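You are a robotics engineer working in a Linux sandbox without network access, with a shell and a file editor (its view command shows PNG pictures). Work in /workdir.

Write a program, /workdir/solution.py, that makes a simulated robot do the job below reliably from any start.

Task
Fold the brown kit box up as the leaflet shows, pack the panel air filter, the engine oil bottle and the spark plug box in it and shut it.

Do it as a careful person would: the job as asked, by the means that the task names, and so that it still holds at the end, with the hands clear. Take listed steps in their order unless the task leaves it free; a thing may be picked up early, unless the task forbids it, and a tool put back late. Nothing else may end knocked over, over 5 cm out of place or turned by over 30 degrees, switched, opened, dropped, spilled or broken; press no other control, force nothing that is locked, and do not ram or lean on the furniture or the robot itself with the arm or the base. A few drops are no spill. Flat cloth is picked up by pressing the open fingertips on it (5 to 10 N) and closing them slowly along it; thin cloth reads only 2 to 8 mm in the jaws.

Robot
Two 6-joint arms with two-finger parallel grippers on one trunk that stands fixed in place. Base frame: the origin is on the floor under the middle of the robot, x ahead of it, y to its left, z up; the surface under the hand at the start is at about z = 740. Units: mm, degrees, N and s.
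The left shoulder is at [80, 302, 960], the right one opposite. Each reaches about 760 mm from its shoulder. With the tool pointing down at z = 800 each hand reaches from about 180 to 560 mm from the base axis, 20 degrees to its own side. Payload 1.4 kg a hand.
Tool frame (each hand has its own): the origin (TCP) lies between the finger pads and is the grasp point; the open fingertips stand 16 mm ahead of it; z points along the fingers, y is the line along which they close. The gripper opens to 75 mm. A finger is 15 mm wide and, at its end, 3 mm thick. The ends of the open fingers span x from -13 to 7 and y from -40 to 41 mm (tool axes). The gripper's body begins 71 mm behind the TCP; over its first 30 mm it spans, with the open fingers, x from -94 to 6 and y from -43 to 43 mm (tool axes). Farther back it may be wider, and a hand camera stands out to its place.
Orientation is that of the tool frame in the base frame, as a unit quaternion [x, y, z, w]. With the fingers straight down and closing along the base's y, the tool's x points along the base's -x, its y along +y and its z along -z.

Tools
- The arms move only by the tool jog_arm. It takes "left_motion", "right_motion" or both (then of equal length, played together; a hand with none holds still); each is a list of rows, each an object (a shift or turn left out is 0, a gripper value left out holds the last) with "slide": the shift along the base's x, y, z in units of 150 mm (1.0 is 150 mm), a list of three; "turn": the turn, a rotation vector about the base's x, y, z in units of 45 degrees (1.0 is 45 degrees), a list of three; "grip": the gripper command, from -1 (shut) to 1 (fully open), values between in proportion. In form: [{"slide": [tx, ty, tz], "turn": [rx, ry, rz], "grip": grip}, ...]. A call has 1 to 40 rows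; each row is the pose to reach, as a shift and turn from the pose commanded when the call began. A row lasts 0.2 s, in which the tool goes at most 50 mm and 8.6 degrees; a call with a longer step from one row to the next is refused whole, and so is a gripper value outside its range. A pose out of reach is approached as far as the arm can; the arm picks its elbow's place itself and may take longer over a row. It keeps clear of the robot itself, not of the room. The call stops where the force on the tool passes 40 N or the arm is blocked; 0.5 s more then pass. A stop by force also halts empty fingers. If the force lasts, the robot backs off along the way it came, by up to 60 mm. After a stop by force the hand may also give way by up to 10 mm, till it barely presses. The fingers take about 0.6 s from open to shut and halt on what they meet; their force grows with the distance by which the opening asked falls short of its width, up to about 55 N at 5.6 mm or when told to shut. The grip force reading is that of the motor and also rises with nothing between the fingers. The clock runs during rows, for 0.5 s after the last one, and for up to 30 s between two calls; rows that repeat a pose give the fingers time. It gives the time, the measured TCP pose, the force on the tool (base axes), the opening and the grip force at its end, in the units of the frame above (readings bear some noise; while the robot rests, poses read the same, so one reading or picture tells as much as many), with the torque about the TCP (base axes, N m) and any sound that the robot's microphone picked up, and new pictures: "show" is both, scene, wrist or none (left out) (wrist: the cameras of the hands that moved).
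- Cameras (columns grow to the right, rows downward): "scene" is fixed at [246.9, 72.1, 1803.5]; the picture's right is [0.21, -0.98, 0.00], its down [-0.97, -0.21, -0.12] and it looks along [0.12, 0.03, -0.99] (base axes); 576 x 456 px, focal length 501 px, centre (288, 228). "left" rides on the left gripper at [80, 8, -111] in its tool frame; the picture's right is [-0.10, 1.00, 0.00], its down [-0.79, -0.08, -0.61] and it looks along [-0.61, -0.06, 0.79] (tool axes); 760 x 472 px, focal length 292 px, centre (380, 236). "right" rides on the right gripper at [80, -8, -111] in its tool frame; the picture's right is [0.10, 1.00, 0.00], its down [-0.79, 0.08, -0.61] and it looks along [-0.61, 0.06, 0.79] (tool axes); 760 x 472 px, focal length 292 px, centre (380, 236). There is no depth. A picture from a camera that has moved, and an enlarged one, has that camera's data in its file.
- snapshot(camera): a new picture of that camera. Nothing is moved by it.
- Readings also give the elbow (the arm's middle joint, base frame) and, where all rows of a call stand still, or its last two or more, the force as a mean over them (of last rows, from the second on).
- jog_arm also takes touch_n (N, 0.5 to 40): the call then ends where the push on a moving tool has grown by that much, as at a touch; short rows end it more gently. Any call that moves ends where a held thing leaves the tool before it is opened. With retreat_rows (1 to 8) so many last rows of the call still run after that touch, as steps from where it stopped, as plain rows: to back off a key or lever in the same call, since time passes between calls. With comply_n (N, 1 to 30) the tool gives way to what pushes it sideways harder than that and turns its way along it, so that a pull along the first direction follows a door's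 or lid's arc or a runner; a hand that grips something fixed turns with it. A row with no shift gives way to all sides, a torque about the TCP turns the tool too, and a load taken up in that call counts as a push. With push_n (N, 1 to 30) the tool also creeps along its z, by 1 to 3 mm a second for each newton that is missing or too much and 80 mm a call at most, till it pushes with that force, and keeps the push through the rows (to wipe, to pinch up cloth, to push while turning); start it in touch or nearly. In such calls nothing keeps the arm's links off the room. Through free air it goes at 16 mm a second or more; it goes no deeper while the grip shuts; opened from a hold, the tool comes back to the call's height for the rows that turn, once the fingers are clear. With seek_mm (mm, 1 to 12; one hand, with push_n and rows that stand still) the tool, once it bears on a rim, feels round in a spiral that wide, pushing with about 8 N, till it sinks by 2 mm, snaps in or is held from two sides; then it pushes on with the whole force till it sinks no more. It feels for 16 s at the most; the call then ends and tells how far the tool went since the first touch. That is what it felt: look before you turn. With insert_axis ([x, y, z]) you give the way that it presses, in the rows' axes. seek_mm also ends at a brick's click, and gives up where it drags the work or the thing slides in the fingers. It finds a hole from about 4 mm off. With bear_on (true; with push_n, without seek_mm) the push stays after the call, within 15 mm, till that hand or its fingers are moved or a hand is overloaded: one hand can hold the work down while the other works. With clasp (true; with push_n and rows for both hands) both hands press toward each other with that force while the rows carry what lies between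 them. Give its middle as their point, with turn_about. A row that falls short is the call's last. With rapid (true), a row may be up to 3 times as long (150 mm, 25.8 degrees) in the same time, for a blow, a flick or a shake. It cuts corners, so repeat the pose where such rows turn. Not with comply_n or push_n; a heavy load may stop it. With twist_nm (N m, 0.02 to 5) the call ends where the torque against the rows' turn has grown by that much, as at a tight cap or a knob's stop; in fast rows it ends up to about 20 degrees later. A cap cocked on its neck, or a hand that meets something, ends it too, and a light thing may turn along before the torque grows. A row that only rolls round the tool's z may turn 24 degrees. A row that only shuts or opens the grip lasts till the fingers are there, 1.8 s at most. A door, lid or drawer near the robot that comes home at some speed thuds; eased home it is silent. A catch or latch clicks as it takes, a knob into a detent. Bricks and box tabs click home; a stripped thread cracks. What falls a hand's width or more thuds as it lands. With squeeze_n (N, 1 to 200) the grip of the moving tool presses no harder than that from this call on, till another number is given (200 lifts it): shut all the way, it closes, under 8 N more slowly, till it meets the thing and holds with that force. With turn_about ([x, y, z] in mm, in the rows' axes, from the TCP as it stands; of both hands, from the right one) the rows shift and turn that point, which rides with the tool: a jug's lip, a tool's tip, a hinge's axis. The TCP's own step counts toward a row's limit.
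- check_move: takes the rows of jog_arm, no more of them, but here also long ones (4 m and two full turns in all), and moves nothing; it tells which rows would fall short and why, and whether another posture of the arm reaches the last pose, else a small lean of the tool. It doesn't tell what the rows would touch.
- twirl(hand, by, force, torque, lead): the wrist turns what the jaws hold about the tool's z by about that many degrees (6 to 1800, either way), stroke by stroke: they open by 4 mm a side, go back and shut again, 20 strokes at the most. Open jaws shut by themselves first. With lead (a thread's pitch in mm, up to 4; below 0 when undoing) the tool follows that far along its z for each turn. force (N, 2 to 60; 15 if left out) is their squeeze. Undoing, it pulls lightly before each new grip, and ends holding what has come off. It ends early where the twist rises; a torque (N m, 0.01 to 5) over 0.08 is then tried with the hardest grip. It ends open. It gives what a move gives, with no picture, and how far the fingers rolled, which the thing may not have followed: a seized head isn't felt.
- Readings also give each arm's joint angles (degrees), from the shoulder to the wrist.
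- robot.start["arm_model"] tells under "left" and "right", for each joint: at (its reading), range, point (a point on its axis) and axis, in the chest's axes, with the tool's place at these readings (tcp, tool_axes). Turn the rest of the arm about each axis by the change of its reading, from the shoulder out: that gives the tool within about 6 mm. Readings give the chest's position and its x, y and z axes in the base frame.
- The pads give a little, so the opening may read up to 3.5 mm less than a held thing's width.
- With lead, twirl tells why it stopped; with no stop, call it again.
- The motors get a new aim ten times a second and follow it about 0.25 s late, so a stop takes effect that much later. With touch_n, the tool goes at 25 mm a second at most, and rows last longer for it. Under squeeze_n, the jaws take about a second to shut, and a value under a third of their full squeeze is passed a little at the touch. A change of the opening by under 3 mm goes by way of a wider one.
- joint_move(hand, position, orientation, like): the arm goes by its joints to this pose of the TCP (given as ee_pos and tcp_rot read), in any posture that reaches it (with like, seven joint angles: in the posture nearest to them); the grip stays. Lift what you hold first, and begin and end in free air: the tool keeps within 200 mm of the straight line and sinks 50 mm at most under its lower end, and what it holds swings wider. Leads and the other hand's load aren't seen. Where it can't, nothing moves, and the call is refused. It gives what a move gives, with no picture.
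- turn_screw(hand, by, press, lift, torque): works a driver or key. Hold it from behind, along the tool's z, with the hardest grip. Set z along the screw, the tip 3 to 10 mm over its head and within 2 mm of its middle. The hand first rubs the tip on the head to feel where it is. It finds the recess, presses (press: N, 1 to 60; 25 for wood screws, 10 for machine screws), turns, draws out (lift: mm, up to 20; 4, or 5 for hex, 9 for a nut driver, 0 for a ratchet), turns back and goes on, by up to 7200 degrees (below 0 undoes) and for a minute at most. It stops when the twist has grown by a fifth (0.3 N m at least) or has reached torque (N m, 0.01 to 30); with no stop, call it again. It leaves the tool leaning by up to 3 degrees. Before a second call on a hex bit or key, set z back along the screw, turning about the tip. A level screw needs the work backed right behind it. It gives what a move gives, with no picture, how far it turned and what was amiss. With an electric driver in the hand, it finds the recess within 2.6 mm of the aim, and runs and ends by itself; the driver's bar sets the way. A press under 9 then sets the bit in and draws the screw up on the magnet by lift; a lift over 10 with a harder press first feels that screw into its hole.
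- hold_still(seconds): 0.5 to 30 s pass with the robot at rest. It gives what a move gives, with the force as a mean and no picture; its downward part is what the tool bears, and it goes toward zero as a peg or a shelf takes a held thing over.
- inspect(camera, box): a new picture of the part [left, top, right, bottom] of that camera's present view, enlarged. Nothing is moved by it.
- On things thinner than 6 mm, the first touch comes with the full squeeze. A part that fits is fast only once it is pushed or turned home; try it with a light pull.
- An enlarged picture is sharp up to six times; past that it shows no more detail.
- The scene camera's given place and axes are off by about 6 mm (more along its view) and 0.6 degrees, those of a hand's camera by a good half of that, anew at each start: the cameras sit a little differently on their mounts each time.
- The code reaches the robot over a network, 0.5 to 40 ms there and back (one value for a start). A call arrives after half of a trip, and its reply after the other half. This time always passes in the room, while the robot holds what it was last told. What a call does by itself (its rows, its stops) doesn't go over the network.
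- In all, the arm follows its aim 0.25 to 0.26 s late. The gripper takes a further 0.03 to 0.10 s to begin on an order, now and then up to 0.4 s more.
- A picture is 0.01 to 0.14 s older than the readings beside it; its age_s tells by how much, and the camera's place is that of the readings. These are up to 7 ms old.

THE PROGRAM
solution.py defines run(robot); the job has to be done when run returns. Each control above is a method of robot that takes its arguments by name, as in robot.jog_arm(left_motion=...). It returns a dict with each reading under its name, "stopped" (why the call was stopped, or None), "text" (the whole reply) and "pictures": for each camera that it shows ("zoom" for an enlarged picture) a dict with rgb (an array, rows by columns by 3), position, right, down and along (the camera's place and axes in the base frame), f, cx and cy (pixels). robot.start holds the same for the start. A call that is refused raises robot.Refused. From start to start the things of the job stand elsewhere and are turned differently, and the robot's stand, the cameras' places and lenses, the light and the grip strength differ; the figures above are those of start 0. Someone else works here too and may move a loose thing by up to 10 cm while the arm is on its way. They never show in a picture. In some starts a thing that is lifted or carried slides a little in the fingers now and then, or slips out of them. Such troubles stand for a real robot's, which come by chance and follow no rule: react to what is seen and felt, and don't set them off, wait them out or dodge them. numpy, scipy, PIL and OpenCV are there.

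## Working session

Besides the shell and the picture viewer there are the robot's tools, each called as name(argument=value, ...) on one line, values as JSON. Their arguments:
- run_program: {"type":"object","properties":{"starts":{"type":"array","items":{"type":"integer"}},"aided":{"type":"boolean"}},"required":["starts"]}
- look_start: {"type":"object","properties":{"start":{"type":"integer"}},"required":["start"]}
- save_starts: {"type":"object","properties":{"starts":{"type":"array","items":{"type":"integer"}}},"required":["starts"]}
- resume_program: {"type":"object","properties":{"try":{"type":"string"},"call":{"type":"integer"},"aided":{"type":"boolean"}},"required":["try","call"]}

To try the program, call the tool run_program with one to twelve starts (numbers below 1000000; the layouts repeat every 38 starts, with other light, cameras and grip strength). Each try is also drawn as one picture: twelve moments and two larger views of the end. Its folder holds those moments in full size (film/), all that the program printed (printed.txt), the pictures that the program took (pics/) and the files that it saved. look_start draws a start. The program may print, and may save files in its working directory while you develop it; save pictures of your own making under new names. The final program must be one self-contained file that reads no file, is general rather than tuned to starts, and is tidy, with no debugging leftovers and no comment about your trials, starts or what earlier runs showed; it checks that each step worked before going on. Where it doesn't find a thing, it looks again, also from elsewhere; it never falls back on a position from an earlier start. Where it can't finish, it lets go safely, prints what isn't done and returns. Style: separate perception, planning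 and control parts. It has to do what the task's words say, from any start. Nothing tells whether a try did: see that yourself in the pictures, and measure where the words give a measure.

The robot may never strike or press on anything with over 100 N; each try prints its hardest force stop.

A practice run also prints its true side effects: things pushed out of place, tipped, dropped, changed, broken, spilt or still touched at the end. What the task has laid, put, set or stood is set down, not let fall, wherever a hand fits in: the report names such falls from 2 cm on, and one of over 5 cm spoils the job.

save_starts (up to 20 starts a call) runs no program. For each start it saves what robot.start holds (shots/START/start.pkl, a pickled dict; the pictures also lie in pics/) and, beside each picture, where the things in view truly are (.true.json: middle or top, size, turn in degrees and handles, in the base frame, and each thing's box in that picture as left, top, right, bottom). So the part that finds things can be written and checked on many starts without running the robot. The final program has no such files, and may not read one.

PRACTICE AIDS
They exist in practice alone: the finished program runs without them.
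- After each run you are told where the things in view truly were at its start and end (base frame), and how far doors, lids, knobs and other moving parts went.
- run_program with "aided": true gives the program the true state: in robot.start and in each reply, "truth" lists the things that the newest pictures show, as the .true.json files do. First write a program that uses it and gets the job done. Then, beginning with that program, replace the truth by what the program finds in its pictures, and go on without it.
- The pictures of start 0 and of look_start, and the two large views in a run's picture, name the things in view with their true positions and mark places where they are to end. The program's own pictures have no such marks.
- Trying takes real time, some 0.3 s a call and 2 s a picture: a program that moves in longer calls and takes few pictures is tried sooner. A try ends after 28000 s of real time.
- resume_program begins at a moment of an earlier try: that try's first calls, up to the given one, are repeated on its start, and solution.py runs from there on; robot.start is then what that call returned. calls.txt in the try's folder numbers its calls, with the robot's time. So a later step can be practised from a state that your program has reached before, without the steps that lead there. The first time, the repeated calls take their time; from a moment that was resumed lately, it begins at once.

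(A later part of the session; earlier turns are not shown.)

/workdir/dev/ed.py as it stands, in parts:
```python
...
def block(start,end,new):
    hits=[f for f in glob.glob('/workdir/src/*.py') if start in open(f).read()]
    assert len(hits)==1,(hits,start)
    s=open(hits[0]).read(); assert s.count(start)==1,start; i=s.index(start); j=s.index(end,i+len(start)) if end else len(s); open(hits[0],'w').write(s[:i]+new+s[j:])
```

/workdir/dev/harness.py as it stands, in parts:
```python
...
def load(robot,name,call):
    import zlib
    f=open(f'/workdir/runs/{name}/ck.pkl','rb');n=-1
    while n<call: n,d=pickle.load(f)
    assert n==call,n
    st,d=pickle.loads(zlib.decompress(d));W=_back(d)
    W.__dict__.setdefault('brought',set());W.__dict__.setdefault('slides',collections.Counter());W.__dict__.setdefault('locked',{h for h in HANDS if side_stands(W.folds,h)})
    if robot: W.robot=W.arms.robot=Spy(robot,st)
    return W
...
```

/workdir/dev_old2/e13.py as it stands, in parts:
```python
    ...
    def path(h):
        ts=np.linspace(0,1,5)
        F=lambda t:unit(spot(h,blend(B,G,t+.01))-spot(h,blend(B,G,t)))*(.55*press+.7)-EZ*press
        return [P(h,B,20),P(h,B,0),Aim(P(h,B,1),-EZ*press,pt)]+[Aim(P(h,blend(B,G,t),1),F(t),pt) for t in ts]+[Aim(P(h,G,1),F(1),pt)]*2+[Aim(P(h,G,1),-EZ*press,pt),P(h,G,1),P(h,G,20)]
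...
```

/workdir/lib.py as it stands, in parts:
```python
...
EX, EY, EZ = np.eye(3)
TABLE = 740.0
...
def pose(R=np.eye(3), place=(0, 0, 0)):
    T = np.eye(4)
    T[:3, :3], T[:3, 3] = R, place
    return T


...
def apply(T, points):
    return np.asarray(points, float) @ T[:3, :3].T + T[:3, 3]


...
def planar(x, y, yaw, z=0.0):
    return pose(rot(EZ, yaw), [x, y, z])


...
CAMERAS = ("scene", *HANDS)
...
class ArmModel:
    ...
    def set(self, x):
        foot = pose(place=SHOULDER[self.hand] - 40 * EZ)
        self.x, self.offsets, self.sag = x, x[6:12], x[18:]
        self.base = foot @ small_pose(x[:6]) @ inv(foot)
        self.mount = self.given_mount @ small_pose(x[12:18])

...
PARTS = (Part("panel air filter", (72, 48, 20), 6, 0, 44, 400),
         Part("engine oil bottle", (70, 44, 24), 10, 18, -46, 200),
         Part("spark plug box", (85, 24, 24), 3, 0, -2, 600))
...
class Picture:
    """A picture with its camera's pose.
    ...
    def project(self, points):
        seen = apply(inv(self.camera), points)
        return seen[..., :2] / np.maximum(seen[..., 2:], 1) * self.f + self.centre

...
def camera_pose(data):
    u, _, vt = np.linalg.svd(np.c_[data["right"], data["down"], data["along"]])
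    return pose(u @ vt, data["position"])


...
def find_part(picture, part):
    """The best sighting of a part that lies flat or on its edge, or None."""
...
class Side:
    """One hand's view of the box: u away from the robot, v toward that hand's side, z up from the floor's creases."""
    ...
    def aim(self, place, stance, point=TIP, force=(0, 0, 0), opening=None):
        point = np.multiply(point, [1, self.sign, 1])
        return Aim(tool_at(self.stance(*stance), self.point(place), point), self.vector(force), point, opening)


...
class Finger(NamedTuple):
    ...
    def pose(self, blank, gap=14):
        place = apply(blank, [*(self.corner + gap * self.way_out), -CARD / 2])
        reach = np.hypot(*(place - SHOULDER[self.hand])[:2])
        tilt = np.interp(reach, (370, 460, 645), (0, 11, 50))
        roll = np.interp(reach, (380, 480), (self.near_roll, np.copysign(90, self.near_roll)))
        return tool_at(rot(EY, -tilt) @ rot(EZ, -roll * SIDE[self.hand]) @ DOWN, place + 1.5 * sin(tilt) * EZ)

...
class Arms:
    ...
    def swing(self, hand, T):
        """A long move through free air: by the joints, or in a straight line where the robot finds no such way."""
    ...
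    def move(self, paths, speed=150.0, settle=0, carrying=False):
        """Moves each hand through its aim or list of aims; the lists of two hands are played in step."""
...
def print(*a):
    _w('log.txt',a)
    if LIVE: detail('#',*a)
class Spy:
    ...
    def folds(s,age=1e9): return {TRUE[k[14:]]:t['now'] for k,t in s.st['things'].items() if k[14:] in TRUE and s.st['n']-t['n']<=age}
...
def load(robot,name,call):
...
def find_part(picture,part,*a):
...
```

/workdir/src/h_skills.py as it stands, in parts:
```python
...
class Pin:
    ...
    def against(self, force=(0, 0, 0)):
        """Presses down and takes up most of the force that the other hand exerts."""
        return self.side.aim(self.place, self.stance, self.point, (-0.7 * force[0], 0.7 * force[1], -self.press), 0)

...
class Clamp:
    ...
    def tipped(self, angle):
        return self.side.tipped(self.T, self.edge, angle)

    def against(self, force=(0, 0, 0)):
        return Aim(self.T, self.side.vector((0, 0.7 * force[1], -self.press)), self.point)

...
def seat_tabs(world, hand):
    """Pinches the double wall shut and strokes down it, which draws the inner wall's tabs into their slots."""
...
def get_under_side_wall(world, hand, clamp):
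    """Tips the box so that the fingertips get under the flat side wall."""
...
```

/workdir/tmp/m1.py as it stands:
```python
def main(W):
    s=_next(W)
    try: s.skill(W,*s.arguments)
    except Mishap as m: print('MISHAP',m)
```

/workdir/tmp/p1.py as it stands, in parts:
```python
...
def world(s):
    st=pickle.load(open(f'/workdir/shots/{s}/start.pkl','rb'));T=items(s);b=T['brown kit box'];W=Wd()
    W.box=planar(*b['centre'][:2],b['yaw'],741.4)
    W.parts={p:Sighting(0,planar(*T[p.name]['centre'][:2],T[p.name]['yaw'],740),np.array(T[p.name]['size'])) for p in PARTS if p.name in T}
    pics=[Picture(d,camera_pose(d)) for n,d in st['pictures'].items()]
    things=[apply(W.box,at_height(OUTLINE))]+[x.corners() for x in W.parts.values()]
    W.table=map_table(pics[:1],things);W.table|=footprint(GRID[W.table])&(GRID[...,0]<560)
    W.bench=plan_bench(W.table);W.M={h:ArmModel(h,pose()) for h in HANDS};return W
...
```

```bash
cd /workdir && cat > tmp/percep.py <<'E'
import sys,glob,pickle,json; sys.path.insert(0,'/workdir')
from lib import *
import builtins; from multiprocessing import Pool
cv2.setNumThreads(1)
def one(d):
    st=pickle.load(open(d+'/start.pkl','rb')); out=[]; n=0
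    for c in CAMERAS:
        data=st['pictures'][c]; P=Picture(data,camera_pose(data)); H,W=data['rgb'].shape[:2]
        T={t['name']:t for t in json.load(open(f'{d}/pics/000_{c}.true.json'))['things']}
        for p in PARTS:
            t=T.get(p.name)
            if not t: continue
            B=planar(*t['centre'][:2],t['yaw'],TABLE); s=np.array(t['size'])
            px=P.project(apply(B,np.array(list(itertools.product((-.5,.5),(-.5,.5),(0,1))))*s)); ext=np.ptp(px,axis=0); b=t['box']
            full=min((b[2]-b[0])/ext[0],(b[3]-b[1])/ext[1])>0.85 and min(b[0],b[1],W-b[2],H-b[3])>4
            r=find_part(P,p)
            if full:
                n+=1
                if not r: out.append(f'{d[6:]}{c[0]} {p.name[:5]} missed')
            if r:
                q=P.project(r.pose[:3,3]+10*EZ)
                if not(b[0]-8<q[0]<b[2]+8 and b[1]-8<q[1]<b[3]+8): out.append(f'{d[6:]}{c[0]} {p.name[:5]} WRONG {r.misfit:.1f} {r.pose[:2,3]}')
        for p in PARTS:
            if p.name not in T and (r:=find_part(P,p)): out.append(f'{d[6:]}{c[0]} {p.name[:5]} GHOST {r.misfit:.1f} {r.pose[:2,3]}')
    return n,out
R=Pool(2).map(one,sorted(glob.glob('shots/*')))
builtins.print(sum(r[0] for r in R),'; '.join(o for r in R for o in r[1]))
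E
OMP_NUM_THREADS=1 timeout 560 python3 tmp/percep.py
```

```text
multiprocessing.pool.RemoteTraceback: 
"""
Traceback (most recent call last):
  File "/workdir/tmp/percep.py", line 14, in one
    px=P.project(apply(B,np.array(list(itertools.product((-.5,.5),(-.5,.5),(0,1))))*s)); ext=np.ptp(px,axis=0); b=t['box']
                                                                                                                  ~^^^^^^^
KeyError: 'box'
"""

The above exception was the direct cause of the following exception:

Traceback (most recent call last):
  File "/workdir/tmp/percep.py", line 26, in <module>
    R=Pool(2).map(one,sorted(glob.glob('shots/*')))
KeyError: 'box'
```

```bash
cd /workdir && sed -i "s/if not t: continue/if not t or 'box' not in t: continue/" tmp/percep.py && OMP_NUM_THREADS=1 timeout 560 python3 tmp/percep.py
```

```text
851 11r panel missed; 12687r panel missed; 12687r spark missed; 13s panel missed; 15s panel missed; 17l panel missed; 18s panel missed; 19s spark missed; 22s engin missed; 26s spark missed; 28l panel missed; 3s spark missed; 30r spark missed; 30001l panel missed; 30002s engin missed; 30005s engin missed; 30013s spark missed; 30013l panel missed; 30014r engin missed; 30015r spark missed; 30016l spark missed; 30017r panel missed; 30025r panel missed; 30031r panel missed; 30032l spark missed; 30033l panel missed; 30034s spark missed; 30034r panel missed; 30035s engin missed; 30042s panel missed; 30043s spark missed; 30048l panel missed; 30049s spark missed; 30053r spark missed; 30055r panel missed; 30056s spark missed; 30057s panel missed; 30058s spark missed; 30060s spark missed; 30061s spark missed; 30062l panel missed; 30064r spark missed; 30067l spark missed; 30069s spark missed; 30069r panel missed; 30072s spark missed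; 30075l panel missed; 30077s spark missed; 30079s spark missed; 30081s engin missed; 30086l panel missed; 30088s panel missed; 30091r spark missed; 30092r panel missed; 30092r spark missed; 30094r panel missed; 30097s spark missed; 30104s panel missed; 30105s panel missed; 30107r panel missed; 30108s panel missed; 30112s engin missed; 30115s panel missed; 30116s engin missed; 30122s spark missed; 30123s panel missed; 30124l panel missed; 30127r spark missed; 30129r spark missed; 30130s engin missed; 30130l spark missed; 30132r panel missed; 31r spark missed; 32r engin missed; 33r spark missed; 34r panel missed; 34r spark missed; 36s spark missed; 4s engin missed; 5s engin missed; 5r panel missed; 7s panel missed; 7000r panel missed; 7001s panel missed; 7003s spark missed; 7003r panel missed; 7005l panel missed; 7005r panel missed; 7006s spark missed; 7011s spark missed; 7014s engin missed; 9l spark missed
```

```bash
cd /workdir && sed -i "s|if not r: out.append(f'{d\[6:\]}{c\[0\]} {p.name\[:5\]} missed')|if not r: cv2.imwrite(f'tmp/miss/{d[6:]}{c[0]}{p.name[0]}.png',cv2.resize(cv2.getRectSubPix(data['rgb'],(int(max(ext))+16,)*2,((b[0]+b[2])/2,(b[1]+b[3])/2)),(96,96))[...,::-1])|" tmp/percep.py && cat >> tmp/percep.py <<'E'
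fs=sorted(glob.glob('tmp/miss/*.png')); M=np.zeros(((len(fs)+12)//13*96,13*96,3),'u1')
for i,f in enumerate(fs):
    a=cv2.imread(f); cv2.putText(a,f[9:-4],(1,10),0,0.38,(255,0,255)); M[i//13*96:i//13*96+96,i%13*96:i%13*96+96]=a
cv2.imwrite('tmp/v.png',M)
E
mkdir -p tmp/miss; rm -f tmp/miss/*; OMP_NUM_THREADS=1 timeout 560 python3 tmp/percep.py
```

```text
851 
```

View /workdir/tmp/v.png

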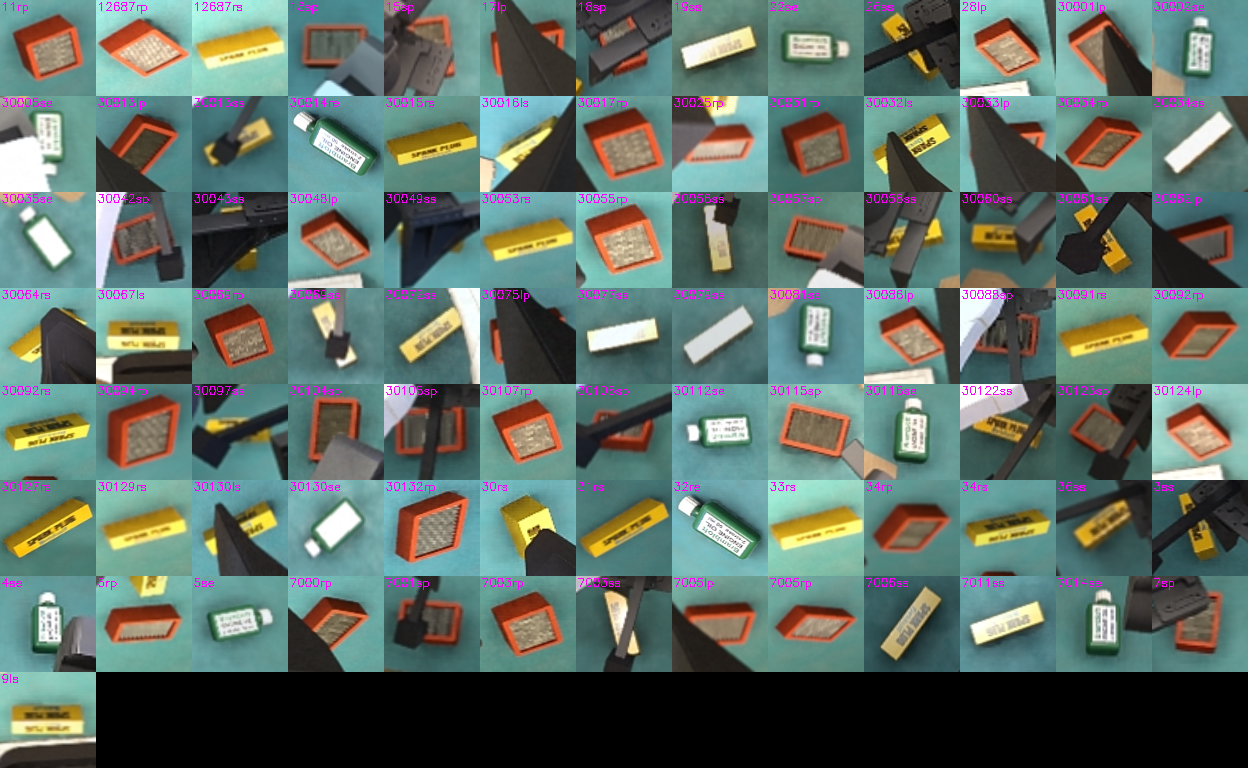

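```bash
cd /workdir && ./ed <<'E'
sub('''def refold_side_wall(world, hand, clamp):''','''def crease_rim(world, hand, clamp):
    """Sets the fingertips on the top edge of a sprung side wall, swings it upright and presses its rim level."""
    arms, side = world.arms, Side(world.box, hand)

    def tip(v, z, force=0):
        return side.aim((0, v, z), (20, 0, 0, -60), force=(0, 0, -force), opening=0)

    leaning = 90 - world.folds[hand + " outer"]
    arms.swing(hand, side.tipped(tip(89, 110).T, 93.2, leaning))
    arms.move({hand: side.tipped(tip(89, 70).T, 93.2, leaning), clamp.hand: clamp.against()})
    arms.move({hand: [side.tipped(tip(89, 61).T, 93.2, out) for out in np.linspace(leaning, 0, 5)]}, speed=60)
    with contextlib.suppress(Mishap):
        arms.move({hand: [tip(87, 60, 15), tip(86, 59, 24), tip(86, 59, 24)]}, speed=60)
    arms.move({hand: [tip(90, 75), tip(110, 120)]})


def refold_side_wall(world, hand, clamp):''')
sub('''        refold_side_wall(world, hand, clamp)
''','''        crease_rim(world, hand, clamp)
        refold_side_wall(world, hand, clamp)
''')
E
./mk 'USE_TRUTH=False; RESUME=("116_start11517",376); SPLIT="crease_rim"' tmp/m1.py
```

```text
(no output)
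```

resume_program(try="116_start11517", call=376, aided=true)

```text
start 11517: the program ran to its end; ended at 575 s after 49 calls; force stops 3, the hardest at 50 N; side effects: none; picture: runs/125_start11517/film.png
truly, at the start (base frame, mm): brown kit box middle [272.0, 66.0, 741.0], turned -81.0 degrees; panel air filter middle [427.0, 298.0, 750.0], turned -12.0 degrees; brown kit box inside top [276.0, 66.0, 743.0], turned -81.0 degrees; engine oil bottle middle [490.0, -231.0, 752.0], turned 171.0 degrees; spark plug box middle [324.0, 475.0, 752.0], turned 63.0 degrees; brown kit box right outer wall middle [292.0, -55.0, 741.0], turned to -0.0 degrees (shut 90.0, open 0.0); brown kit box right wall top middle [297.0, -87.0, 741.0], turned to 0.0 degrees (shut 90.0, open 0.0); brown kit box right front ear middle [206.0, -63.0, 741.0], turned to -0.0 degrees (shut 90.0, open 0.0); brown kit box right inner wall middle [303.0, -119.0, 741.0], turned to 0.0 degrees (shut 90.0, open 0.0); brown kit box right back ear middle [377.0, -35.0, 741.0], turned to 0.0 degrees (shut 90.0, open 0.0); brown kit box front wall middle [186.0, 51.0, 741.0], turned to 0.0 degrees (shut 90.0, open 0.0); brown kit box back wall middle [359.0, 80.0, 741.0], turned to -0.0 degrees (shut 90.0, open 0.0); brown kit box left back ear middle [339.0, 194.0, 741.0], turned to 0.0 degrees (shut 90.0, open 0.0); brown kit box right lid wing middle [462.0, -8.0, 741.0], turned to 0.0 degrees (shut 90.0, open 0.0); brown kit box left inner wall middle [242.0, 250.0, 741.0], turned to 0.0 degrees (shut 90.0, open 0.0); brown kit box left wall top middle [247.0, 218.0, 741.0], turned to 0.0 degrees (shut 90.0, open 0.0)
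truly, at the end (base frame, mm): brown kit box middle [433.0, -1.0, 741.0], turned -89.0 degrees; panel air filter middle [431.0, 462.0, 750.0], turned 11.0 degrees; brown kit box inside top [437.0, -1.0, 743.0], turned -89.0 degrees; engine oil bottle middle [581.0, -299.0, 752.0], turned -179.0 degrees; spark plug box middle [324.0, 475.0, 752.0], turned 63.0 degrees; brown kit box right front ear middle [398.0, -88.0, 771.0], turned to 97.8 degrees (shut 90.0, open 0.0); brown kit box left inner wall middle [431.0, 100.0, 803.0], turned to 70.8 degrees (shut 90.0, open 0.0); brown kit box right back ear middle [473.0, -87.0, 774.0], turned to 98.7 degrees (shut 90.0, open 0.0); brown kit box left wall top middle [431.0, 127.0, 791.0], turned to 39.9 degrees (shut 90.0, open 0.0); brown kit box right lid wing middle [520.0, -104.0, 855.0], turned to 0.0 degrees (shut 90.0, open 0.0); brown kit box right outer wall middle [434.0, -124.0, 742.0], turned to 0.9 degrees (shut 90.0, open 0.0); brown kit box front wall middle [371.0, -2.0, 770.0], turned to 85.1 degrees (shut 90.0, open 0.0); brown kit box left front ear middle [396.0, 83.0, 771.0], turned to 101.7 degrees (shut 90.0, open 0.0); brown kit box lid middle [518.0, 0.0, 854.0], turned to -3.1 degrees (shut 90.0, open 0.0); brown kit box left lid wing middle [517.0, 103.0, 855.0], turned to -1.3 degrees (shut 90.0, open 0.0); brown kit box left outer wall middle [431.0, 110.0, 765.0], turned to 52.1 degrees (shut 90.0, open 0.0)
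truly, parts that move: brown kit box right outer wall turns from 90 (shut) to 0 (open) degrees: -0 at the start, -0 to 2.5 on the way, 0.9 at the end; brown kit box right wall top turns from 90 (shut) to 0 (open) degrees: 0 at the start, 0 to 0.6 on the way, 0.6 at the end; brown kit box right front ear turns from 90 (shut) to 0 (open) degrees: -0 at the start, -0 to 101.6 on the way, 97.8 at the end; brown kit box right inner wall turns from 90 (shut) to 0 (open) degrees: 0 at the start, 0 to 0.4 on the way, 0.4 at the end; brown kit box right back ear turns from 90 (shut) to 0 (open) degrees: 0 at the start, 0 to 99.3 on the way, 98.7 at the end; brown kit box front wall turns from 90 (shut) to 0 (open) degrees: 0 at the start, 0 to 90.3 on the way, 85.1 at the end; brown kit box back wall turns from 90 (shut) to 0 (open) degrees: -0 at the start, -0 to 92.3 on the way, 78.5 at the end; brown kit box left back ear turns from 90 (shut) to 0 (open) degrees: 0 at the start, 0 to 108.2 on the way, 88.8 at the end
```

```bash
cd /workdir && cut -c1-170 runs/118_start11517/detail.txt | sed 's/ r\[[^o]*o[0-9.]*//' | sed -n '6,44p'; tail -3 runs/118_start11517/log.txt
```

```text
cut: runs/118_start11517/detail.txt: No such file or directory
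tail: cannot open 'runs/118_start11517/log.txt' for reading: No such file or directory
```

```bash
cd /workdir && cut -c1-170 runs/125_start11517/detail.txt | sed 's/ r\[[^o]*o[0-9.]*//' | sed -n '6,40p'; tail -3 runs/125_start11517/log.txt
```

```text
382 crease_rim SW l[1 160 87]F[0 0 -2]o0.0 
383 crease_rim l[-2 135 56]F[0 0 -2]o0.0 B=83
384 crease_rim l[-2 128 54]F[2 -4 -6]o0.0 Lt=44 Lo=54
385 crease_rim l[-1 117 60]F[1 -3 -3]o0.0 Lo=65
386 crease_rim l[-1 106 63]F[1 -2 -3]o0.0 Lo=76
387 crease_rim l[-1 94 64]F[4 -2 -6]o0.0 Lo=88
388 crease_rim l[-2 88 64]F[5 -4 -9]o0.0 LBe=97 Lt=51 Lo=91
389 crease_rim l[-5 89 58]F[2 0 -22]o0.0 LBe=94 Li=66 Lt=79 LFe=96
390 crease_rim l[-9 89 52]F[1 0 -24]o0.0 Li=64
391 crease_rim l[-9 89 52]F[0 -1 -25]o0.0 
392 crease_rim l[1 91 75]F[-2 1 2]o0.0 Lt=43 Lo=52
393 crease_rim l[0 111 121]F[0 1 1]o0.0 
394 refold_side_wall SW l[-40 175 64]F[0 0 -2]o0.0 Li=71 Lo=41
395 refold_side_wall l[-22 151 58]F[0 0 -2]o44.1 
396 refold_side_wall l[1 76 51]F[1 -3 -1]o44.1 B=85 LBe=108 Li=85 Lt=29 Lo=84 x=432 z=743
 STOP 397 stopped in row 2 (left hand): the held thing left the tool; the commanded pose is now the measured one
397 refold_side_wall l[-2 88 54]F[-1 0 3]o27.4 RBe=99 LBe=88 Li=82 Lt=40 Lo=80 LFe=89 y=-2 yaw=-88
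398 refold_side_wall l[0 84 52]F[3 -2 -1]o21.3 Li=90 Lt=48 Lo=86
399 refold_side_wall l[1 82 44]F[3 -2 -2]o21.7 Li=95 Lt=57 Lo=88
400 refold_side_wall l[2 82 36]F[0 1 -2]o21.3 Li=99 Lt=60 z=741
401 refold_side_wall l[3 86 32]F[0 0 -2]o13.7 LBe=90 Li=109 Lt=63 Lo=90
402 seat_tabs l[3 86 32]F[0 1 -5]o8.4 Li=115 Lt=65
403 seat_tabs l[2 88 34]F[-4 2 4]o8.4 
404 seat_tabs l[2 87 34]F[-2 1 3]o8.7 
405 seat_tabs l[4 89 19]F[7 -3 -22]o8.7 
406 seat_tabs l[-5 87 10]F[1 0 -3]o19.8 Li=110 Lt=63
407 seat_tabs l[-2 86 31]F[1 0 4]o20.1 Li=107 Lt=58 y=1 z=745 yaw=-90 tilt=2
408 seat_tabs l[-2 88 32]F[-2 1 0]o8.4 B=87 Li=117 Lt=63 y=-1
409 seat_tabs l[-2 88 33]F[-3 3 1]o8.4 
410 seat_tabs l[-2 89 33]F[0 0 0]o8.4 
411 seat_tabs l[0 89 21]F[10 -3 -28]o8.4 RBe=97 B=84 x=435 z=742 tilt=0
# NOTE 412 left hand out of reach, approached as far as the arm can row 1 (row 1: the arm can't take that pose from this posture; short by 0.0 mm and 3.0 degr
412 seat_tabs l[1 87 25]F[0 0 0]o20.5 Li=109 Lt=61
413 seat_tabs l[2 86 32]F[-2 2 -1]o20.5 Li=103 Lt=58 x=437 y=1 yaw=-92
414 seat_tabs l[1 88 32]F[-2 1 0]o8.4 Li=116 Lt=64
 NOTE 412 left hand out of reach, approached as far as the arm can row 1 (row 1: the arm can't take that pose from this posture; short by 0.0 mm and 3.0 degr
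end call 424 clock 575 real 111
```

```bash
cd /workdir && ./ed <<'E'
sub('''[tip(87, 60, 15), tip(86, 59, 24), tip(86, 59, 24)]''','''[tip(82, 63), tip(82, 60, 10), tip(82, 58, 21), tip(82, 58, 21)]''')
E
./mk 'USE_TRUTH=False; RESUME=("116_start11517",376); SPLIT="crease_rim"' tmp/m1.py
```

```text
(no output)
```

resume_program(try="116_start11517", call=376, aided=true)

```text
start 11517: the program ran to its end; ended at 575 s after 50 calls; force stops 2, the hardest at 47 N; side effects: none; picture: runs/126_start11517/film.png
truly, at the start (base frame, mm): brown kit box middle [272.0, 66.0, 741.0], turned -81.0 degrees; panel air filter middle [427.0, 298.0, 750.0], turned -12.0 degrees; brown kit box inside top [276.0, 66.0, 743.0], turned -81.0 degrees; engine oil bottle middle [490.0, -231.0, 752.0], turned 171.0 degrees; spark plug box middle [324.0, 475.0, 752.0], turned 63.0 degrees; brown kit box right outer wall middle [292.0, -55.0, 741.0], turned to -0.0 degrees (shut 90.0, open 0.0); brown kit box right wall top middle [297.0, -87.0, 741.0], turned to 0.0 degrees (shut 90.0, open 0.0); brown kit box right front ear middle [206.0, -63.0, 741.0], turned to -0.0 degrees (shut 90.0, open 0.0); brown kit box right inner wall middle [303.0, -119.0, 741.0], turned to 0.0 degrees (shut 90.0, open 0.0); brown kit box right back ear middle [377.0, -35.0, 741.0], turned to 0.0 degrees (shut 90.0, open 0.0); brown kit box front wall middle [186.0, 51.0, 741.0], turned to 0.0 degrees (shut 90.0, open 0.0); brown kit box back wall middle [359.0, 80.0, 741.0], turned to -0.0 degrees (shut 90.0, open 0.0); brown kit box left back ear middle [339.0, 194.0, 741.0], turned to 0.0 degrees (shut 90.0, open 0.0); brown kit box right lid wing middle [462.0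, -8.0, 741.0], turned to 0.0 degrees (shut 90.0, open 0.0); brown kit box left inner wall middle [242.0, 250.0, 741.0], turned to 0.0 degrees (shut 90.0, open 0.0); brown kit box left wall top middle [247.0, 218.0, 741.0], turned to 0.0 degrees (shut 90.0, open 0.0)
truly, at the end (base frame, mm): brown kit box middle [433.0, 1.0, 741.0], turned -89.0 degrees; panel air filter middle [431.0, 462.0, 750.0], turned 11.0 degrees; brown kit box inside top [437.0, 1.0, 743.0], turned -89.0 degrees; engine oil bottle middle [581.0, -299.0, 752.0], turned -179.0 degrees; spark plug box middle [324.0, 475.0, 752.0], turned 63.0 degrees; brown kit box right front ear middle [398.0, -86.0, 771.0], turned to 98.2 degrees (shut 90.0, open 0.0); brown kit box left inner wall middle [432.0, 105.0, 806.0], turned to 71.0 degrees (shut 90.0, open 0.0); brown kit box right back ear middle [473.0, -85.0, 774.0], turned to 98.3 degrees (shut 90.0, open 0.0); brown kit box left wall top middle [432.0, 130.0, 791.0], turned to 32.4 degrees (shut 90.0, open 0.0); brown kit box right lid wing middle [519.0, -102.0, 855.0], turned to 0.0 degrees (shut 90.0, open 0.0); brown kit box right outer wall middle [434.0, -122.0, 742.0], turned to 0.8 degrees (shut 90.0, open 0.0); brown kit box left front ear middle [397.0, 85.0, 771.0], turned to 101.7 degrees (shut 90.0, open 0.0); brown kit box front wall middle [372.0, 0.0, 770.0], turned to 85.2 degrees (shut 90.0, open 0.0); brown kit box left outer wall middle [432.0, 112.0, 764.0], turned to 51.9 degrees (shut 90.0, open 0.0); brown kit box lid middle [518.0, 2.0, 854.0], turned to -3.1 degrees (shut 90.0, open 0.0); brown kit box left lid wing middle [518.0, 105.0, 855.0], turned to -1.3 degrees (shut 90.0, open 0.0)
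truly, parts that move: brown kit box right outer wall turns from 90 (shut) to 0 (open) degrees: -0 at the start, -0 to 0.9 on the way, 0.8 at the end; brown kit box right wall top turns from 90 (shut) to 0 (open) degrees: 0 at the start, 0 to 0.6 on the way, 0.6 at the end; brown kit box right front ear turns from 90 (shut) to 0 (open) degrees: -0 at the start, -0 to 98.2 on the way, 98.2 at the end; brown kit box right inner wall turns from 90 (shut) to 0 (open) degrees: 0 at the start, 0 to 0.4 on the way, 0.4 at the end; brown kit box right back ear turns from 90 (shut) to 0 (open) degrees: 0 at the start, 0 to 99.2 on the way, 98.3 at the end; brown kit box front wall turns from 90 (shut) to 0 (open) degrees: 0 at the start, 0 to 86.4 on the way, 85.2 at the end; brown kit box back wall turns from 90 (shut) to 0 (open) degrees: -0 at the start, -0 to 88.1 on the way, 78.5 at the end; brown kit box left back ear turns from 90 (shut) to 0 (open) degrees: 0 at the start, 0 to 110.5 on the way, 89.3 at the end
```

```bash
cd /workdir && cut -c1-170 runs/126_start11517/detail.txt | sed 's/ r\[[^o]*o[0-9.]*//' | sed -n '11,40p'; tail -3 runs/126_start11517/log.txt
```

```text
387 crease_rim l[0 94 64]F[4 -2 -6]o0.0 Lo=89
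388 crease_rim l[-2 88 63]F[4 -3 -9]o0.0 LBe=98 Lt=50 Lo=91
389 crease_rim l[-1 83 63]F[1 -1 0]o0.0 Li=76 Lt=38 Lo=71
390 crease_rim l[-3 80 58]F[2 -2 -13]o0.0 LBe=105 Li=79
391 crease_rim l[-7 82 52]F[2 0 -24]o0.0 B=86 LBe=110 Lo=75
392 crease_rim l[-7 82 52]F[1 0 -23]o0.0 
393 crease_rim l[-1 89 75]F[1 1 2]o0.0 LBe=102 Li=72 Lt=33 Lo=53 LFe=95
394 crease_rim l[0 109 121]F[-2 1 1]o0.0 
395 refold_side_wall SW l[-40 175 65]F[0 -1 -3]o0.0 Lo=41
396 refold_side_wall l[-22 151 56]F[0 -1 -2]o44.5 
397 refold_side_wall l[0 78 49]F[2 -2 -1]o44.5 Li=80 Lt=35 Lo=83
398 refold_side_wall l[-3 87 54]F[-3 1 4]o22.4 RBe=99 LBe=90 Li=95 Lt=40 LFe=89 x=430 y=-1 z=744 yaw=-88 tilt=2
399 refold_side_wall l[-1 85 52]F[3 -2 -1]o22.0 Lt=42 Lo=87 x=432 z=742 tilt=0
400 refold_side_wall l[2 83 44]F[3 -2 -4]o22.0 Li=105 Lt=45 Lo=89
401 refold_side_wall l[2 83 35]F[1 0 -5]o22.0 Li=110 Lt=47
402 refold_side_wall l[3 86 31]F[-1 1 -2]o16.3 Li=118 Lt=49
403 seat_tabs l[3 88 31]F[-1 1 -1]o8.4 Li=122 Lt=57
404 seat_tabs l[3 88 33]F[-4 4 5]o8.4 
405 seat_tabs l[3 88 33]F[-2 3 5]o8.4 
406 seat_tabs l[4 89 20]F[10 -2 -24]o8.7 Li=119 Lt=60
407 seat_tabs l[-3 87 11]F[3 0 -5]o19.8 Lt=53
408 seat_tabs l[0 86 32]F[-1 -1 2]o19.8 RBe=97 Li=116 Lt=47 y=1 yaw=-91
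409 seat_tabs l[-1 89 32]F[-1 1 0]o8.0 Li=123 Lt=57
410 seat_tabs l[-1 89 32]F[-1 1 0]o8.0 
411 seat_tabs l[-1 89 32]F[0 0 0]o8.4 Li=121
 STOP 412 stopped in row 7 (left hand): the force on the tool passed its limit at 40 N (the readings are from after the 
412 seat_tabs l[1 90 23]F[0 0 -8]o8.4 Lt=60 x=435
413 seat_tabs l[2 88 25]F[0 1 0]o20.5 Li=116 Lt=52
414 seat_tabs l[1 86 31]F[-3 3 3]o20.1 Li=114 Lt=48
415 seat_tabs l[0 90 31]F[-1 1 0]o8.0 Li=122 Lt=57
end call 425 clock 575 real 107
```

```bash
cd /workdir && ./ed <<'E'
sub('''[tip(82, 63), tip(82, 60, 10), tip(82, 58, 21), tip(82, 58, 21)]''','''[tip(87, 60, 10), tip(87, 59, 21), tip(87, 59, 21)]''')
sub('''        return side.aim((0, v, z), (20, 0, 0, -60), force=(0, 0, -force), opening=0)

    leaning''','''        return side.aim((0, v, z), (20, -15, 0, -60), force=(0, 0, -force), opening=0)

    leaning''')
E
./mk 'USE_TRUTH=False; RESUME=("116_start11517",376); SPLIT="crease_rim"' tmp/m1.py
```

```text
(no output)
```

resume_program(try="116_start11517", call=376, aided=true)

```text
start 11517: the program ran to its end; ended at 556 s after 36 calls; force stops 0; side effects: none; picture: runs/127_start11517/film.png
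truly, at the start (base frame, mm): brown kit box middle [272.0, 66.0, 741.0], turned -81.0 degrees; panel air filter middle [427.0, 298.0, 750.0], turned -12.0 degrees; brown kit box inside top [276.0, 66.0, 743.0], turned -81.0 degrees; engine oil bottle middle [490.0, -231.0, 752.0], turned 171.0 degrees; spark plug box middle [324.0, 475.0, 752.0], turned 63.0 degrees; brown kit box right outer wall middle [292.0, -55.0, 741.0], turned to -0.0 degrees (shut 90.0, open 0.0); brown kit box right wall top middle [297.0, -87.0, 741.0], turned to 0.0 degrees (shut 90.0, open 0.0); brown kit box right front ear middle [206.0, -63.0, 741.0], turned to -0.0 degrees (shut 90.0, open 0.0); brown kit box right inner wall middle [303.0, -119.0, 741.0], turned to 0.0 degrees (shut 90.0, open 0.0); brown kit box right back ear middle [377.0, -35.0, 741.0], turned to 0.0 degrees (shut 90.0, open 0.0); brown kit box front wall middle [186.0, 51.0, 741.0], turned to 0.0 degrees (shut 90.0, open 0.0); brown kit box back wall middle [359.0, 80.0, 741.0], turned to -0.0 degrees (shut 90.0, open 0.0); brown kit box left back ear middle [339.0, 194.0, 741.0], turned to 0.0 degrees (shut 90.0, open 0.0); brown kit box right lid wing middle [462.0, -8.0, 741.0], turned to 0.0 degrees (shut 90.0, open 0.0); brown kit box left inner wall middle [242.0, 250.0, 741.0], turned to 0.0 degrees (shut 90.0, open 0.0); brown kit box left wall top middle [247.0, 218.0, 741.0], turned to 0.0 degrees (shut 90.0, open 0.0)
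truly, at the end (base frame, mm): brown kit box middle [441.0, 2.0, 741.0], turned -95.0 degrees; panel air filter middle [431.0, 462.0, 750.0], turned 11.0 degrees; brown kit box inside top [445.0, 2.0, 743.0], turned -95.0 degrees; engine oil bottle middle [581.0, -299.0, 752.0], turned -179.0 degrees; spark plug box middle [324.0, 475.0, 752.0], turned 63.0 degrees; brown kit box right front ear middle [398.0, -81.0, 772.0], turned to 97.6 degrees (shut 90.0, open 0.0); brown kit box right lid wing middle [506.0, -107.0, 857.0], turned to 0.0 degrees (shut 90.0, open 0.0); brown kit box right back ear middle [469.0, -89.0, 772.0], turned to 94.1 degrees (shut 90.0, open 0.0); brown kit box left wall top middle [448.0, 92.0, 800.0], turned to 87.8 degrees (shut 90.0, open 0.0); brown kit box right outer wall middle [431.0, -120.0, 742.0], turned to 0.5 degrees (shut 90.0, open 0.0); brown kit box left front ear middle [412.0, 95.0, 772.0], turned to 89.5 degrees (shut 90.0, open 0.0); brown kit box lid middle [514.0, -4.0, 856.0], turned to -2.9 degrees (shut 90.0, open 0.0); brown kit box front wall middle [379.0, 7.0, 770.0], turned to 84.3 degrees (shut 90.0, open 0.0); brown kit box left outer wall middle [448.0, 95.0, 771.0], turned to 89.5 degrees (shut 90.0, open 0.0); brown kit box left inner wall middle [447.0, 88.0, 771.0], turned to 91.5 degrees (shut 90.0, open 0.0); brown kit box right wall top middle [428.0, -153.0, 742.0], turned to 0.6 degrees (shut 90.0, open 0.0)
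truly, parts that move: brown kit box right outer wall turns from 90 (shut) to 0 (open) degrees: -0 at the start, -0 to 0.5 on the way, 0.5 at the end; brown kit box right wall top turns from 90 (shut) to 0 (open) degrees: 0 at the start, 0 to 0.6 on the way, 0.6 at the end; brown kit box right front ear turns from 90 (shut) to 0 (open) degrees: -0 at the start, -0 to 97.8 on the way, 97.6 at the end; brown kit box right inner wall turns from 90 (shut) to 0 (open) degrees: 0 at the start, 0 to 0.4 on the way, 0.4 at the end; brown kit box right back ear turns from 90 (shut) to 0 (open) degrees: 0 at the start, 0 to 97.9 on the way, 94.1 at the end; brown kit box front wall turns from 90 (shut) to 0 (open) degrees: 0 at the start, 0 to 86 on the way, 84.3 at the end; brown kit box back wall turns from 90 (shut) to 0 (open) degrees: -0 at the start, -0 to 88.1 on the way, 84.1 at the end; brown kit box left back ear turns from 90 (shut) to 0 (open) degrees: 0 at the start, 0 to 122.3 on the way, 89.5 at the end
```

```bash
cd /workdir && cut -c1-170 runs/127_start11517/detail.txt | sed 's/ r\[[^o]*o[0-9.]*//' | sed -n '6,36p'; tail -3 runs/127_start11517/log.txt
```

```text
382 crease_rim SW l[0 160 87]F[0 -1 -1]o0.0 
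383 crease_rim l[-1 135 56]F[1 0 -2]o0.0 B=84
384 crease_rim l[-1 131 52]F[6 -8 -12]o0.0 Lt=49 Lo=50
385 crease_rim l[0 121 58]F[0 -3 -3]o0.0 LBe=102 Li=68 Lo=58
386 crease_rim l[0 113 61]F[4 -4 -7]o0.0 LBe=110 Lt=47 Lo=66
387 crease_rim l[0 105 63]F[4 -5 -9]o0.0 LBe=117 Li=66 Lo=72
388 crease_rim l[0 97 65]F[3 -4 -9]o0.0 LBe=122 Li=64 Lo=79
389 crease_rim l[-1 97 62]F[2 -3 -19]o0.0 Li=53 Lt=57
390 crease_rim l[-5 99 56]F[0 -2 -26]o0.0 Li=7 Lt=96 Lo=75
391 crease_rim l[-5 100 56]F[0 -3 -26]o0.0 LBe=120 LFe=100
392 crease_rim l[1 94 75]F[-3 3 0]o0.0 LBe=102 Li=41 Lt=54 Lo=62 LFe=97
393 crease_rim l[-1 111 120]F[-1 0 2]o0.0 Lt=49
394 refold_side_wall SW l[-40 175 64]F[-1 1 0]o0.0 RBe=93 Li=48 Lo=41 LFe=82 x=442 yaw=-96
395 refold_side_wall l[-22 151 57]F[0 0 -2]o44.5 
396 refold_side_wall l[-1 78 49]F[1 -2 0]o44.5 Li=56 Lt=56 Lo=86 LFe=89
397 refold_side_wall l[-2 88 55]F[-1 0 1]o22.8 RBe=95 B=88 LBe=90 Li=73 Lt=64 x=439 y=-1 z=745 yaw=-94 tilt=4
398 refold_side_wall l[-2 86 51]F[3 -2 -1]o22.0 B=84 z=742 tilt=0
399 refold_side_wall l[0 84 44]F[2 -2 -2]o22.0 Li=77 Lt=74 Lo=88
400 refold_side_wall l[1 84 35]F[0 0 -2]o22.0 Li=82 Lt=76
401 refold_side_wall l[3 87 31]F[1 0 -7]o16.0 Li=93 Lo=90
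402 seat_tabs l[2 88 32]F[3 -2 -5]o8.7 Li=111 Lt=69
403 seat_tabs l[1 88 33]F[-2 2 2]o8.7 y=-3
404 seat_tabs l[0 88 33]F[-1 1 2]o8.7 x=437
# NOTE 405 heard click, click
405 seat_tabs l[0 87 18]F[9 -2 -21]o9.1 Li=99 Lt=81
# NOTE 406 left hand out of reach, approached as far as the arm can row 1 (row 1: the arm can't take that pose from this posture; short by 0.0 mm and 3.0 degr
406 seat_tabs l[2 86 21]F[1 0 -1]o20.1 
407 seat_tabs l[2 89 74]F[1 -1 0]o20.1 
408 press_rim l[-30 120 130]F[-3 2 0]o0.0 Lt=88
409 leave l[-30 120 130]F[-1 1 0]o0.0 x=441 y=2
410 leave l[-30 120 130]F[-2 1 0]o0.0 
 NOTE 405 heard click, click
 NOTE 406 left hand out of reach, approached as far as the arm can row 1 (row 1: the arm can't take that pose from this posture; short by 0.0 mm and 3.0 degr
end call 411 clock 556 real 75
```

```bash
cd /workdir && ./ed <<'E'
block('def crease_rim(','def refold_side_wall(','''def crease_rim(world, hand, clamp):
    """Sets the fingertips on the top edge of a sprung side wall, swings it upright and presses its rim level."""
    arms, side, leaning = world.arms, Side(world.box, hand), 90 - world.folds[hand + " outer"]

    def on_edge(z, out):
        return side.tipped(rim_aim(side, 89, z, lean=-15).T, 93.2, out)

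    arms.swing(hand, on_edge(110, leaning))
    arms.move({hand: on_edge(70, leaning), clamp.hand: clamp.against()})
    arms.move({hand: [on_edge(62, out) for out in np.linspace(leaning, 0, 5)]}, speed=60)
    with contextlib.suppress(Mishap):
        arms.move({hand: [rim_aim(side, 87, 59, force, lean=-15) for force in (8, 21, 21)]}, speed=60)
    arms.move({hand: [on_edge(100, 0), side.aim((-30, 170, 130), (25, 30))]})


''')
block('def press_rim(','def get_under_side_wall(','''def rim_aim(side, v, z, force=0, lean=0):
    return side.aim((0, v, z), (20, lean, 0, -60), force=(0, 0, -force), opening=0)


def press_rim(world, hand):
    """Presses twice on the rim's inner edge, which levels it and sends the tabs fully home."""
    side = Side(world.box, hand)
    stages = ((75, 0), (60, 0), (59, 21), (59, 21), (60, 0), (75, 0))
    pressing = [rim_aim(side, v, z, force) for v in (85, 82) for z, force in stages]
    world.arms.move({hand: pressing + [side.aim((-30, 120, 130), (22, 10, 0, -30))]}, speed=100)


''')
sub('''        crease_rim(world, hand, clamp)
''','''        if hand in world.stroked:
            crease_rim(world, hand, clamp)
''')
sub('''    seat_tabs(world, hand)
    press_rim''','''    seat_tabs(world, hand)
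    world.stroked.add(hand)
    press_rim''')
sub('''        self.parts, self.brought, self.locked, self.slides = {}, set(), set(), collections.Counter()
''','''        self.parts, self.brought = {}, set()  # the parts that lie outside the box, and those that were taken to it
        self.stroked, self.locked = set(), set()  # the side walls whose tabs were stroked down, and those that hold
        self.slides = collections.Counter()
''')
E
sed -i "s/W.__dict__.setdefault('brought',set());/W.__dict__.setdefault('brought',set());W.__dict__.setdefault('stroked',{'left'});/" dev/harness.py
./mk 'USE_TRUTH=False; RESUME=("116_start11517",418); STOP_AT="pack"'; awk 'length>120' src/*.py
```

```text
(no output)
```

resume_program(try="116_start11517", call=418, aided=true)

```text
start 11517: the program ran to its end; ended at 1124 s after 342 calls; force stops 15, the hardest at 52 N; side effects: none; picture: runs/128_start11517/film.png
truly, at the start (base frame, mm): brown kit box middle [272.0, 66.0, 741.0], turned -81.0 degrees; panel air filter middle [427.0, 298.0, 750.0], turned -12.0 degrees; brown kit box inside top [276.0, 66.0, 743.0], turned -81.0 degrees; engine oil bottle middle [490.0, -231.0, 752.0], turned 171.0 degrees; spark plug box middle [324.0, 475.0, 752.0], turned 63.0 degrees; brown kit box right outer wall middle [292.0, -55.0, 741.0], turned to -0.0 degrees (shut 90.0, open 0.0); brown kit box right wall top middle [297.0, -87.0, 741.0], turned to 0.0 degrees (shut 90.0, open 0.0); brown kit box right front ear middle [206.0, -63.0, 741.0], turned to -0.0 degrees (shut 90.0, open 0.0); brown kit box right inner wall middle [303.0, -119.0, 741.0], turned to 0.0 degrees (shut 90.0, open 0.0); brown kit box right back ear middle [377.0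, -35.0, 741.0], turned to 0.0 degrees (shut 90.0, open 0.0); brown kit box front wall middle [186.0, 51.0, 741.0], turned to 0.0 degrees (shut 90.0, open 0.0); brown kit box back wall middle [359.0, 80.0, 741.0], turned to -0.0 degrees (shut 90.0, open 0.0); brown kit box left back ear middle [339.0, 194.0, 741.0], turned to 0.0 degrees (shut 90.0, open 0.0); brown kit box right lid wing middle [462.0, -8.0, 741.0], turned to 0.0 degrees (shut 90.0, open 0.0); brown kit box left inner wall middle [242.0, 250.0, 741.0], turned to 0.0 degrees (shut 90.0, open 0.0); brown kit box left wall top middle [247.0, 218.0, 741.0], turned to 0.0 degrees (shut 90.0, open 0.0)
truly, at the end (base frame, mm): brown kit box middle [432.0, -7.0, 741.0], turned -86.0 degrees; panel air filter middle [431.0, 462.0, 750.0], turned 11.0 degrees; brown kit box inside top [436.0, -6.0, 743.0], turned -86.0 degrees; engine oil bottle middle [581.0, -299.0, 752.0], turned -179.0 degrees; spark plug box middle [324.0, 475.0, 752.0], turned 63.0 degrees; brown kit box left wall top middle [423.0, 122.0, 791.0], turned to 33.0 degrees (shut 90.0, open 0.0); brown kit box right inner wall middle [443.0, -193.0, 743.0], turned to 0.2 degrees (shut 90.0, open 0.0); brown kit box left inner wall middle [425.0, 97.0, 805.0], turned to 71.4 degrees (shut 90.0, open 0.0); brown kit box right wall top middle [441.0, -161.0, 742.0], turned to 0.3 degrees (shut 90.0, open 0.0); brown kit box right front ear middle [401.0, -94.0, 771.0], turned to 99.7 degrees (shut 90.0, open 0.0); brown kit box left outer wall middle [425.0, 104.0, 764.0], turned to 51.9 degrees (shut 90.0, open 0.0); brown kit box left front ear middle [391.0, 75.0, 771.0], turned to 101.7 degrees (shut 90.0, open 0.0); brown kit box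 left lid wing middle [511.0, 102.0, 855.0], turned to -0.9 degrees (shut 90.0, open 0.0); brown kit box right outer wall middle [439.0, -129.0, 742.0], turned to 0.8 degrees (shut 90.0, open 0.0); brown kit box right lid wing middle [524.0, -104.0, 855.0], turned to 0.0 degrees (shut 90.0, open 0.0); brown kit box right back ear middle [476.0, -90.0, 774.0], turned to 98.9 degrees (shut 90.0, open 0.0)
truly, parts that move: brown kit box right outer wall turns from 90 (shut) to 0 (open) degrees: -0 at the start, -0 to 1 on the way, 0.8 at the end; brown kit box right wall top turns from 90 (shut) to 0 (open) degrees: 0 at the start, 0 to 0.6 on the way, 0.3 at the end; brown kit box right front ear turns from 90 (shut) to 0 (open) degrees: -0 at the start, -0 to 102.8 on the way, 99.7 at the end; brown kit box right inner wall turns from 90 (shut) to 0 (open) degrees: 0 at the start, 0 to 0.4 on the way, 0.2 at the end; brown kit box right back ear turns from 90 (shut) to 0 (open) degrees: 0 at the start, 0 to 100.8 on the way, 98.9 at the end; brown kit box front wall turns from 90 (shut) to 0 (open) degrees: 0 at the start, 0 to 87.1 on the way, 85.2 at the end; brown kit box back wall turns from 90 (shut) to 0 (open) degrees: -0 at the start, -0 to 92.2 on the way, 78.5 at the end; brown kit box left back ear turns from 90 (shut) to 0 (open) degrees: 0 at the start, 0 to 108.6 on the way, 89.4 at the end
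```

```bash
cd /workdir && cut -c1-170 runs/128_start11517/detail.txt | sed 's/ r\[[^o]*o[0-9.]*//' | sed -n '7,16p'; cut -c1-170 runs/128_start11517/log.txt
```

```text
424 crease_rim SW l[1 158 88]F[-1 -1 0]o0.0 
425 crease_rim l[0 133 55]F[3 -1 -2]o0.0 B=88
426 crease_rim l[2 91 63]F[3 -3 -1]o0.0 Li=79 Lt=39 Lo=66 LFe=105
427 crease_rim l[-3 84 55]F[-1 0 -23]o0.0 Lo=77 LFe=125
428 crease_rim l[-32 170 130]F[2 1 1]o0.0 Li=71 Lt=34
429 refold_side_wall SW l[-39 174 66]F[-1 -1 -2]o0.0 Lo=52 LFe=102
430 refold_side_wall l[-21 151 60]F[0 0 -2]o43.7 
431 refold_side_wall l[0 79 49]F[3 -2 -1]o43.7 Li=79 Lt=36 Lo=84
432 refold_side_wall l[-1 90 54]F[-2 0 3]o24.3 LBe=93 Li=90 Lt=39 Lo=82 LFe=89 x=431 y=-3
433 refold_side_wall l[-1 86 50]F[2 -1 -1]o20.9 LBe=90 Li=99 Lt=42 Lo=86
418 573s roll the left side wall over
 NOTE 441 left hand out of reach, approached as far as the arm can row 1 (row 1: the arm can't take that pose from this posture; short by 0.0 mm and 3.0 degr
 true (422.5,-3.8,-87.8) F=85 B=78 lid=-4 LFe=99 LBe=92 Lo=52 Lt=33 Li=71 RFe=102 RBe=98 | err (0.2,-0.2,-0.0) Lt=-16 Li=19 q0.92
465 646s roll the left side wall over
 true (421.5,-5.0,-86.5) F=85 B=78 lid=-4 LFe=102 LBe=97 Lo=52 Lt=32 Li=71 RFe=100 RBe=99 | err (0.0,-0.2,0.0) Lt=-21 Li=19 q0.93
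512 722s roll the left side wall over
 true (421.1,-6.7,-84.8) F=85 B=78 lid=-4 LFe=102 LBe=102 Lo=52 Lt=33 Li=71 RFe=102 RBe=99 | err (0.3,-0.2,-0.1) LBe=-3 Lt=-22 Li=20 q0.92
559 798s roll the left side wall over
 NOTE 588 left hand out of reach, approached as far as the arm can row 1 (row 1: the arm can't take that pose from this posture; short by 0.0 mm and 3.0 degr
 true (418.0,-10.3,-82.7) F=85 B=78 lid=-3 LFe=102 LBe=102 Lo=52 Lt=33 Li=71 RFe=102 RBe=100 | err (0.1,-0.1,-0.0) LFe=-3 Lt=-27 Li=25 q0.91
606 875s turn the box to face the robot
 true (426.3,-2.5,-90.2) F=85 B=75 lid=-3 LFe=102 LBe=102 Lo=52 Lt=33 Li=71 RFe=102 RBe=100 | err (0.2,-0.3,-0.1) Lo=3 Lt=-34 Li=32 q0.93
618 894s roll the left side wall over
 true (426.7,-3.5,-89.6) F=85 B=79 lid=-3 LFe=102 LBe=89 Lo=52 Lt=34 Li=71 RFe=102 RBe=98 | err (0.3,0.0,-0.0) Lt=-41 Li=39 q0.94
665 966s roll the left side wall over
 true (425.2,-5.5,-87.9) F=85 B=79 lid=-3 LFe=102 LBe=89 Lo=52 Lt=34 Li=71 RFe=101 RBe=99 | err (0.3,-0.2,0.0) Lt=-43 Li=41 q0.92
712 1043s roll the left side wall over
 true (423.4,-7.8,-86.3) F=85 B=78 lid=-3 LFe=102 LBe=89 Lo=52 Lt=33 Li=71 RFe=100 RBe=99 | err (0.6,-0.4,-0.0) Lo=3 Lt=-48 Li=45 q0.91
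759 1119s roll the left side wall over
EXC run:2210 work:2047 Mishap('could not roll the left side wall over')
end call 759 clock 1119 real 1141
```

```bash
cd /workdir && ./ed <<'E'
sub('''rim_aim(side, 89, z, lean=-15).T''','''rim_aim(side, 90, z, lean=10).T''')
sub('''[on_edge(62, out) for''','''[on_edge(60.5, out) for''')
E
./mk 'USE_TRUTH=False; RESUME=("116_start11517",418)' tmp/m1.py
```

```text
(no output)
```

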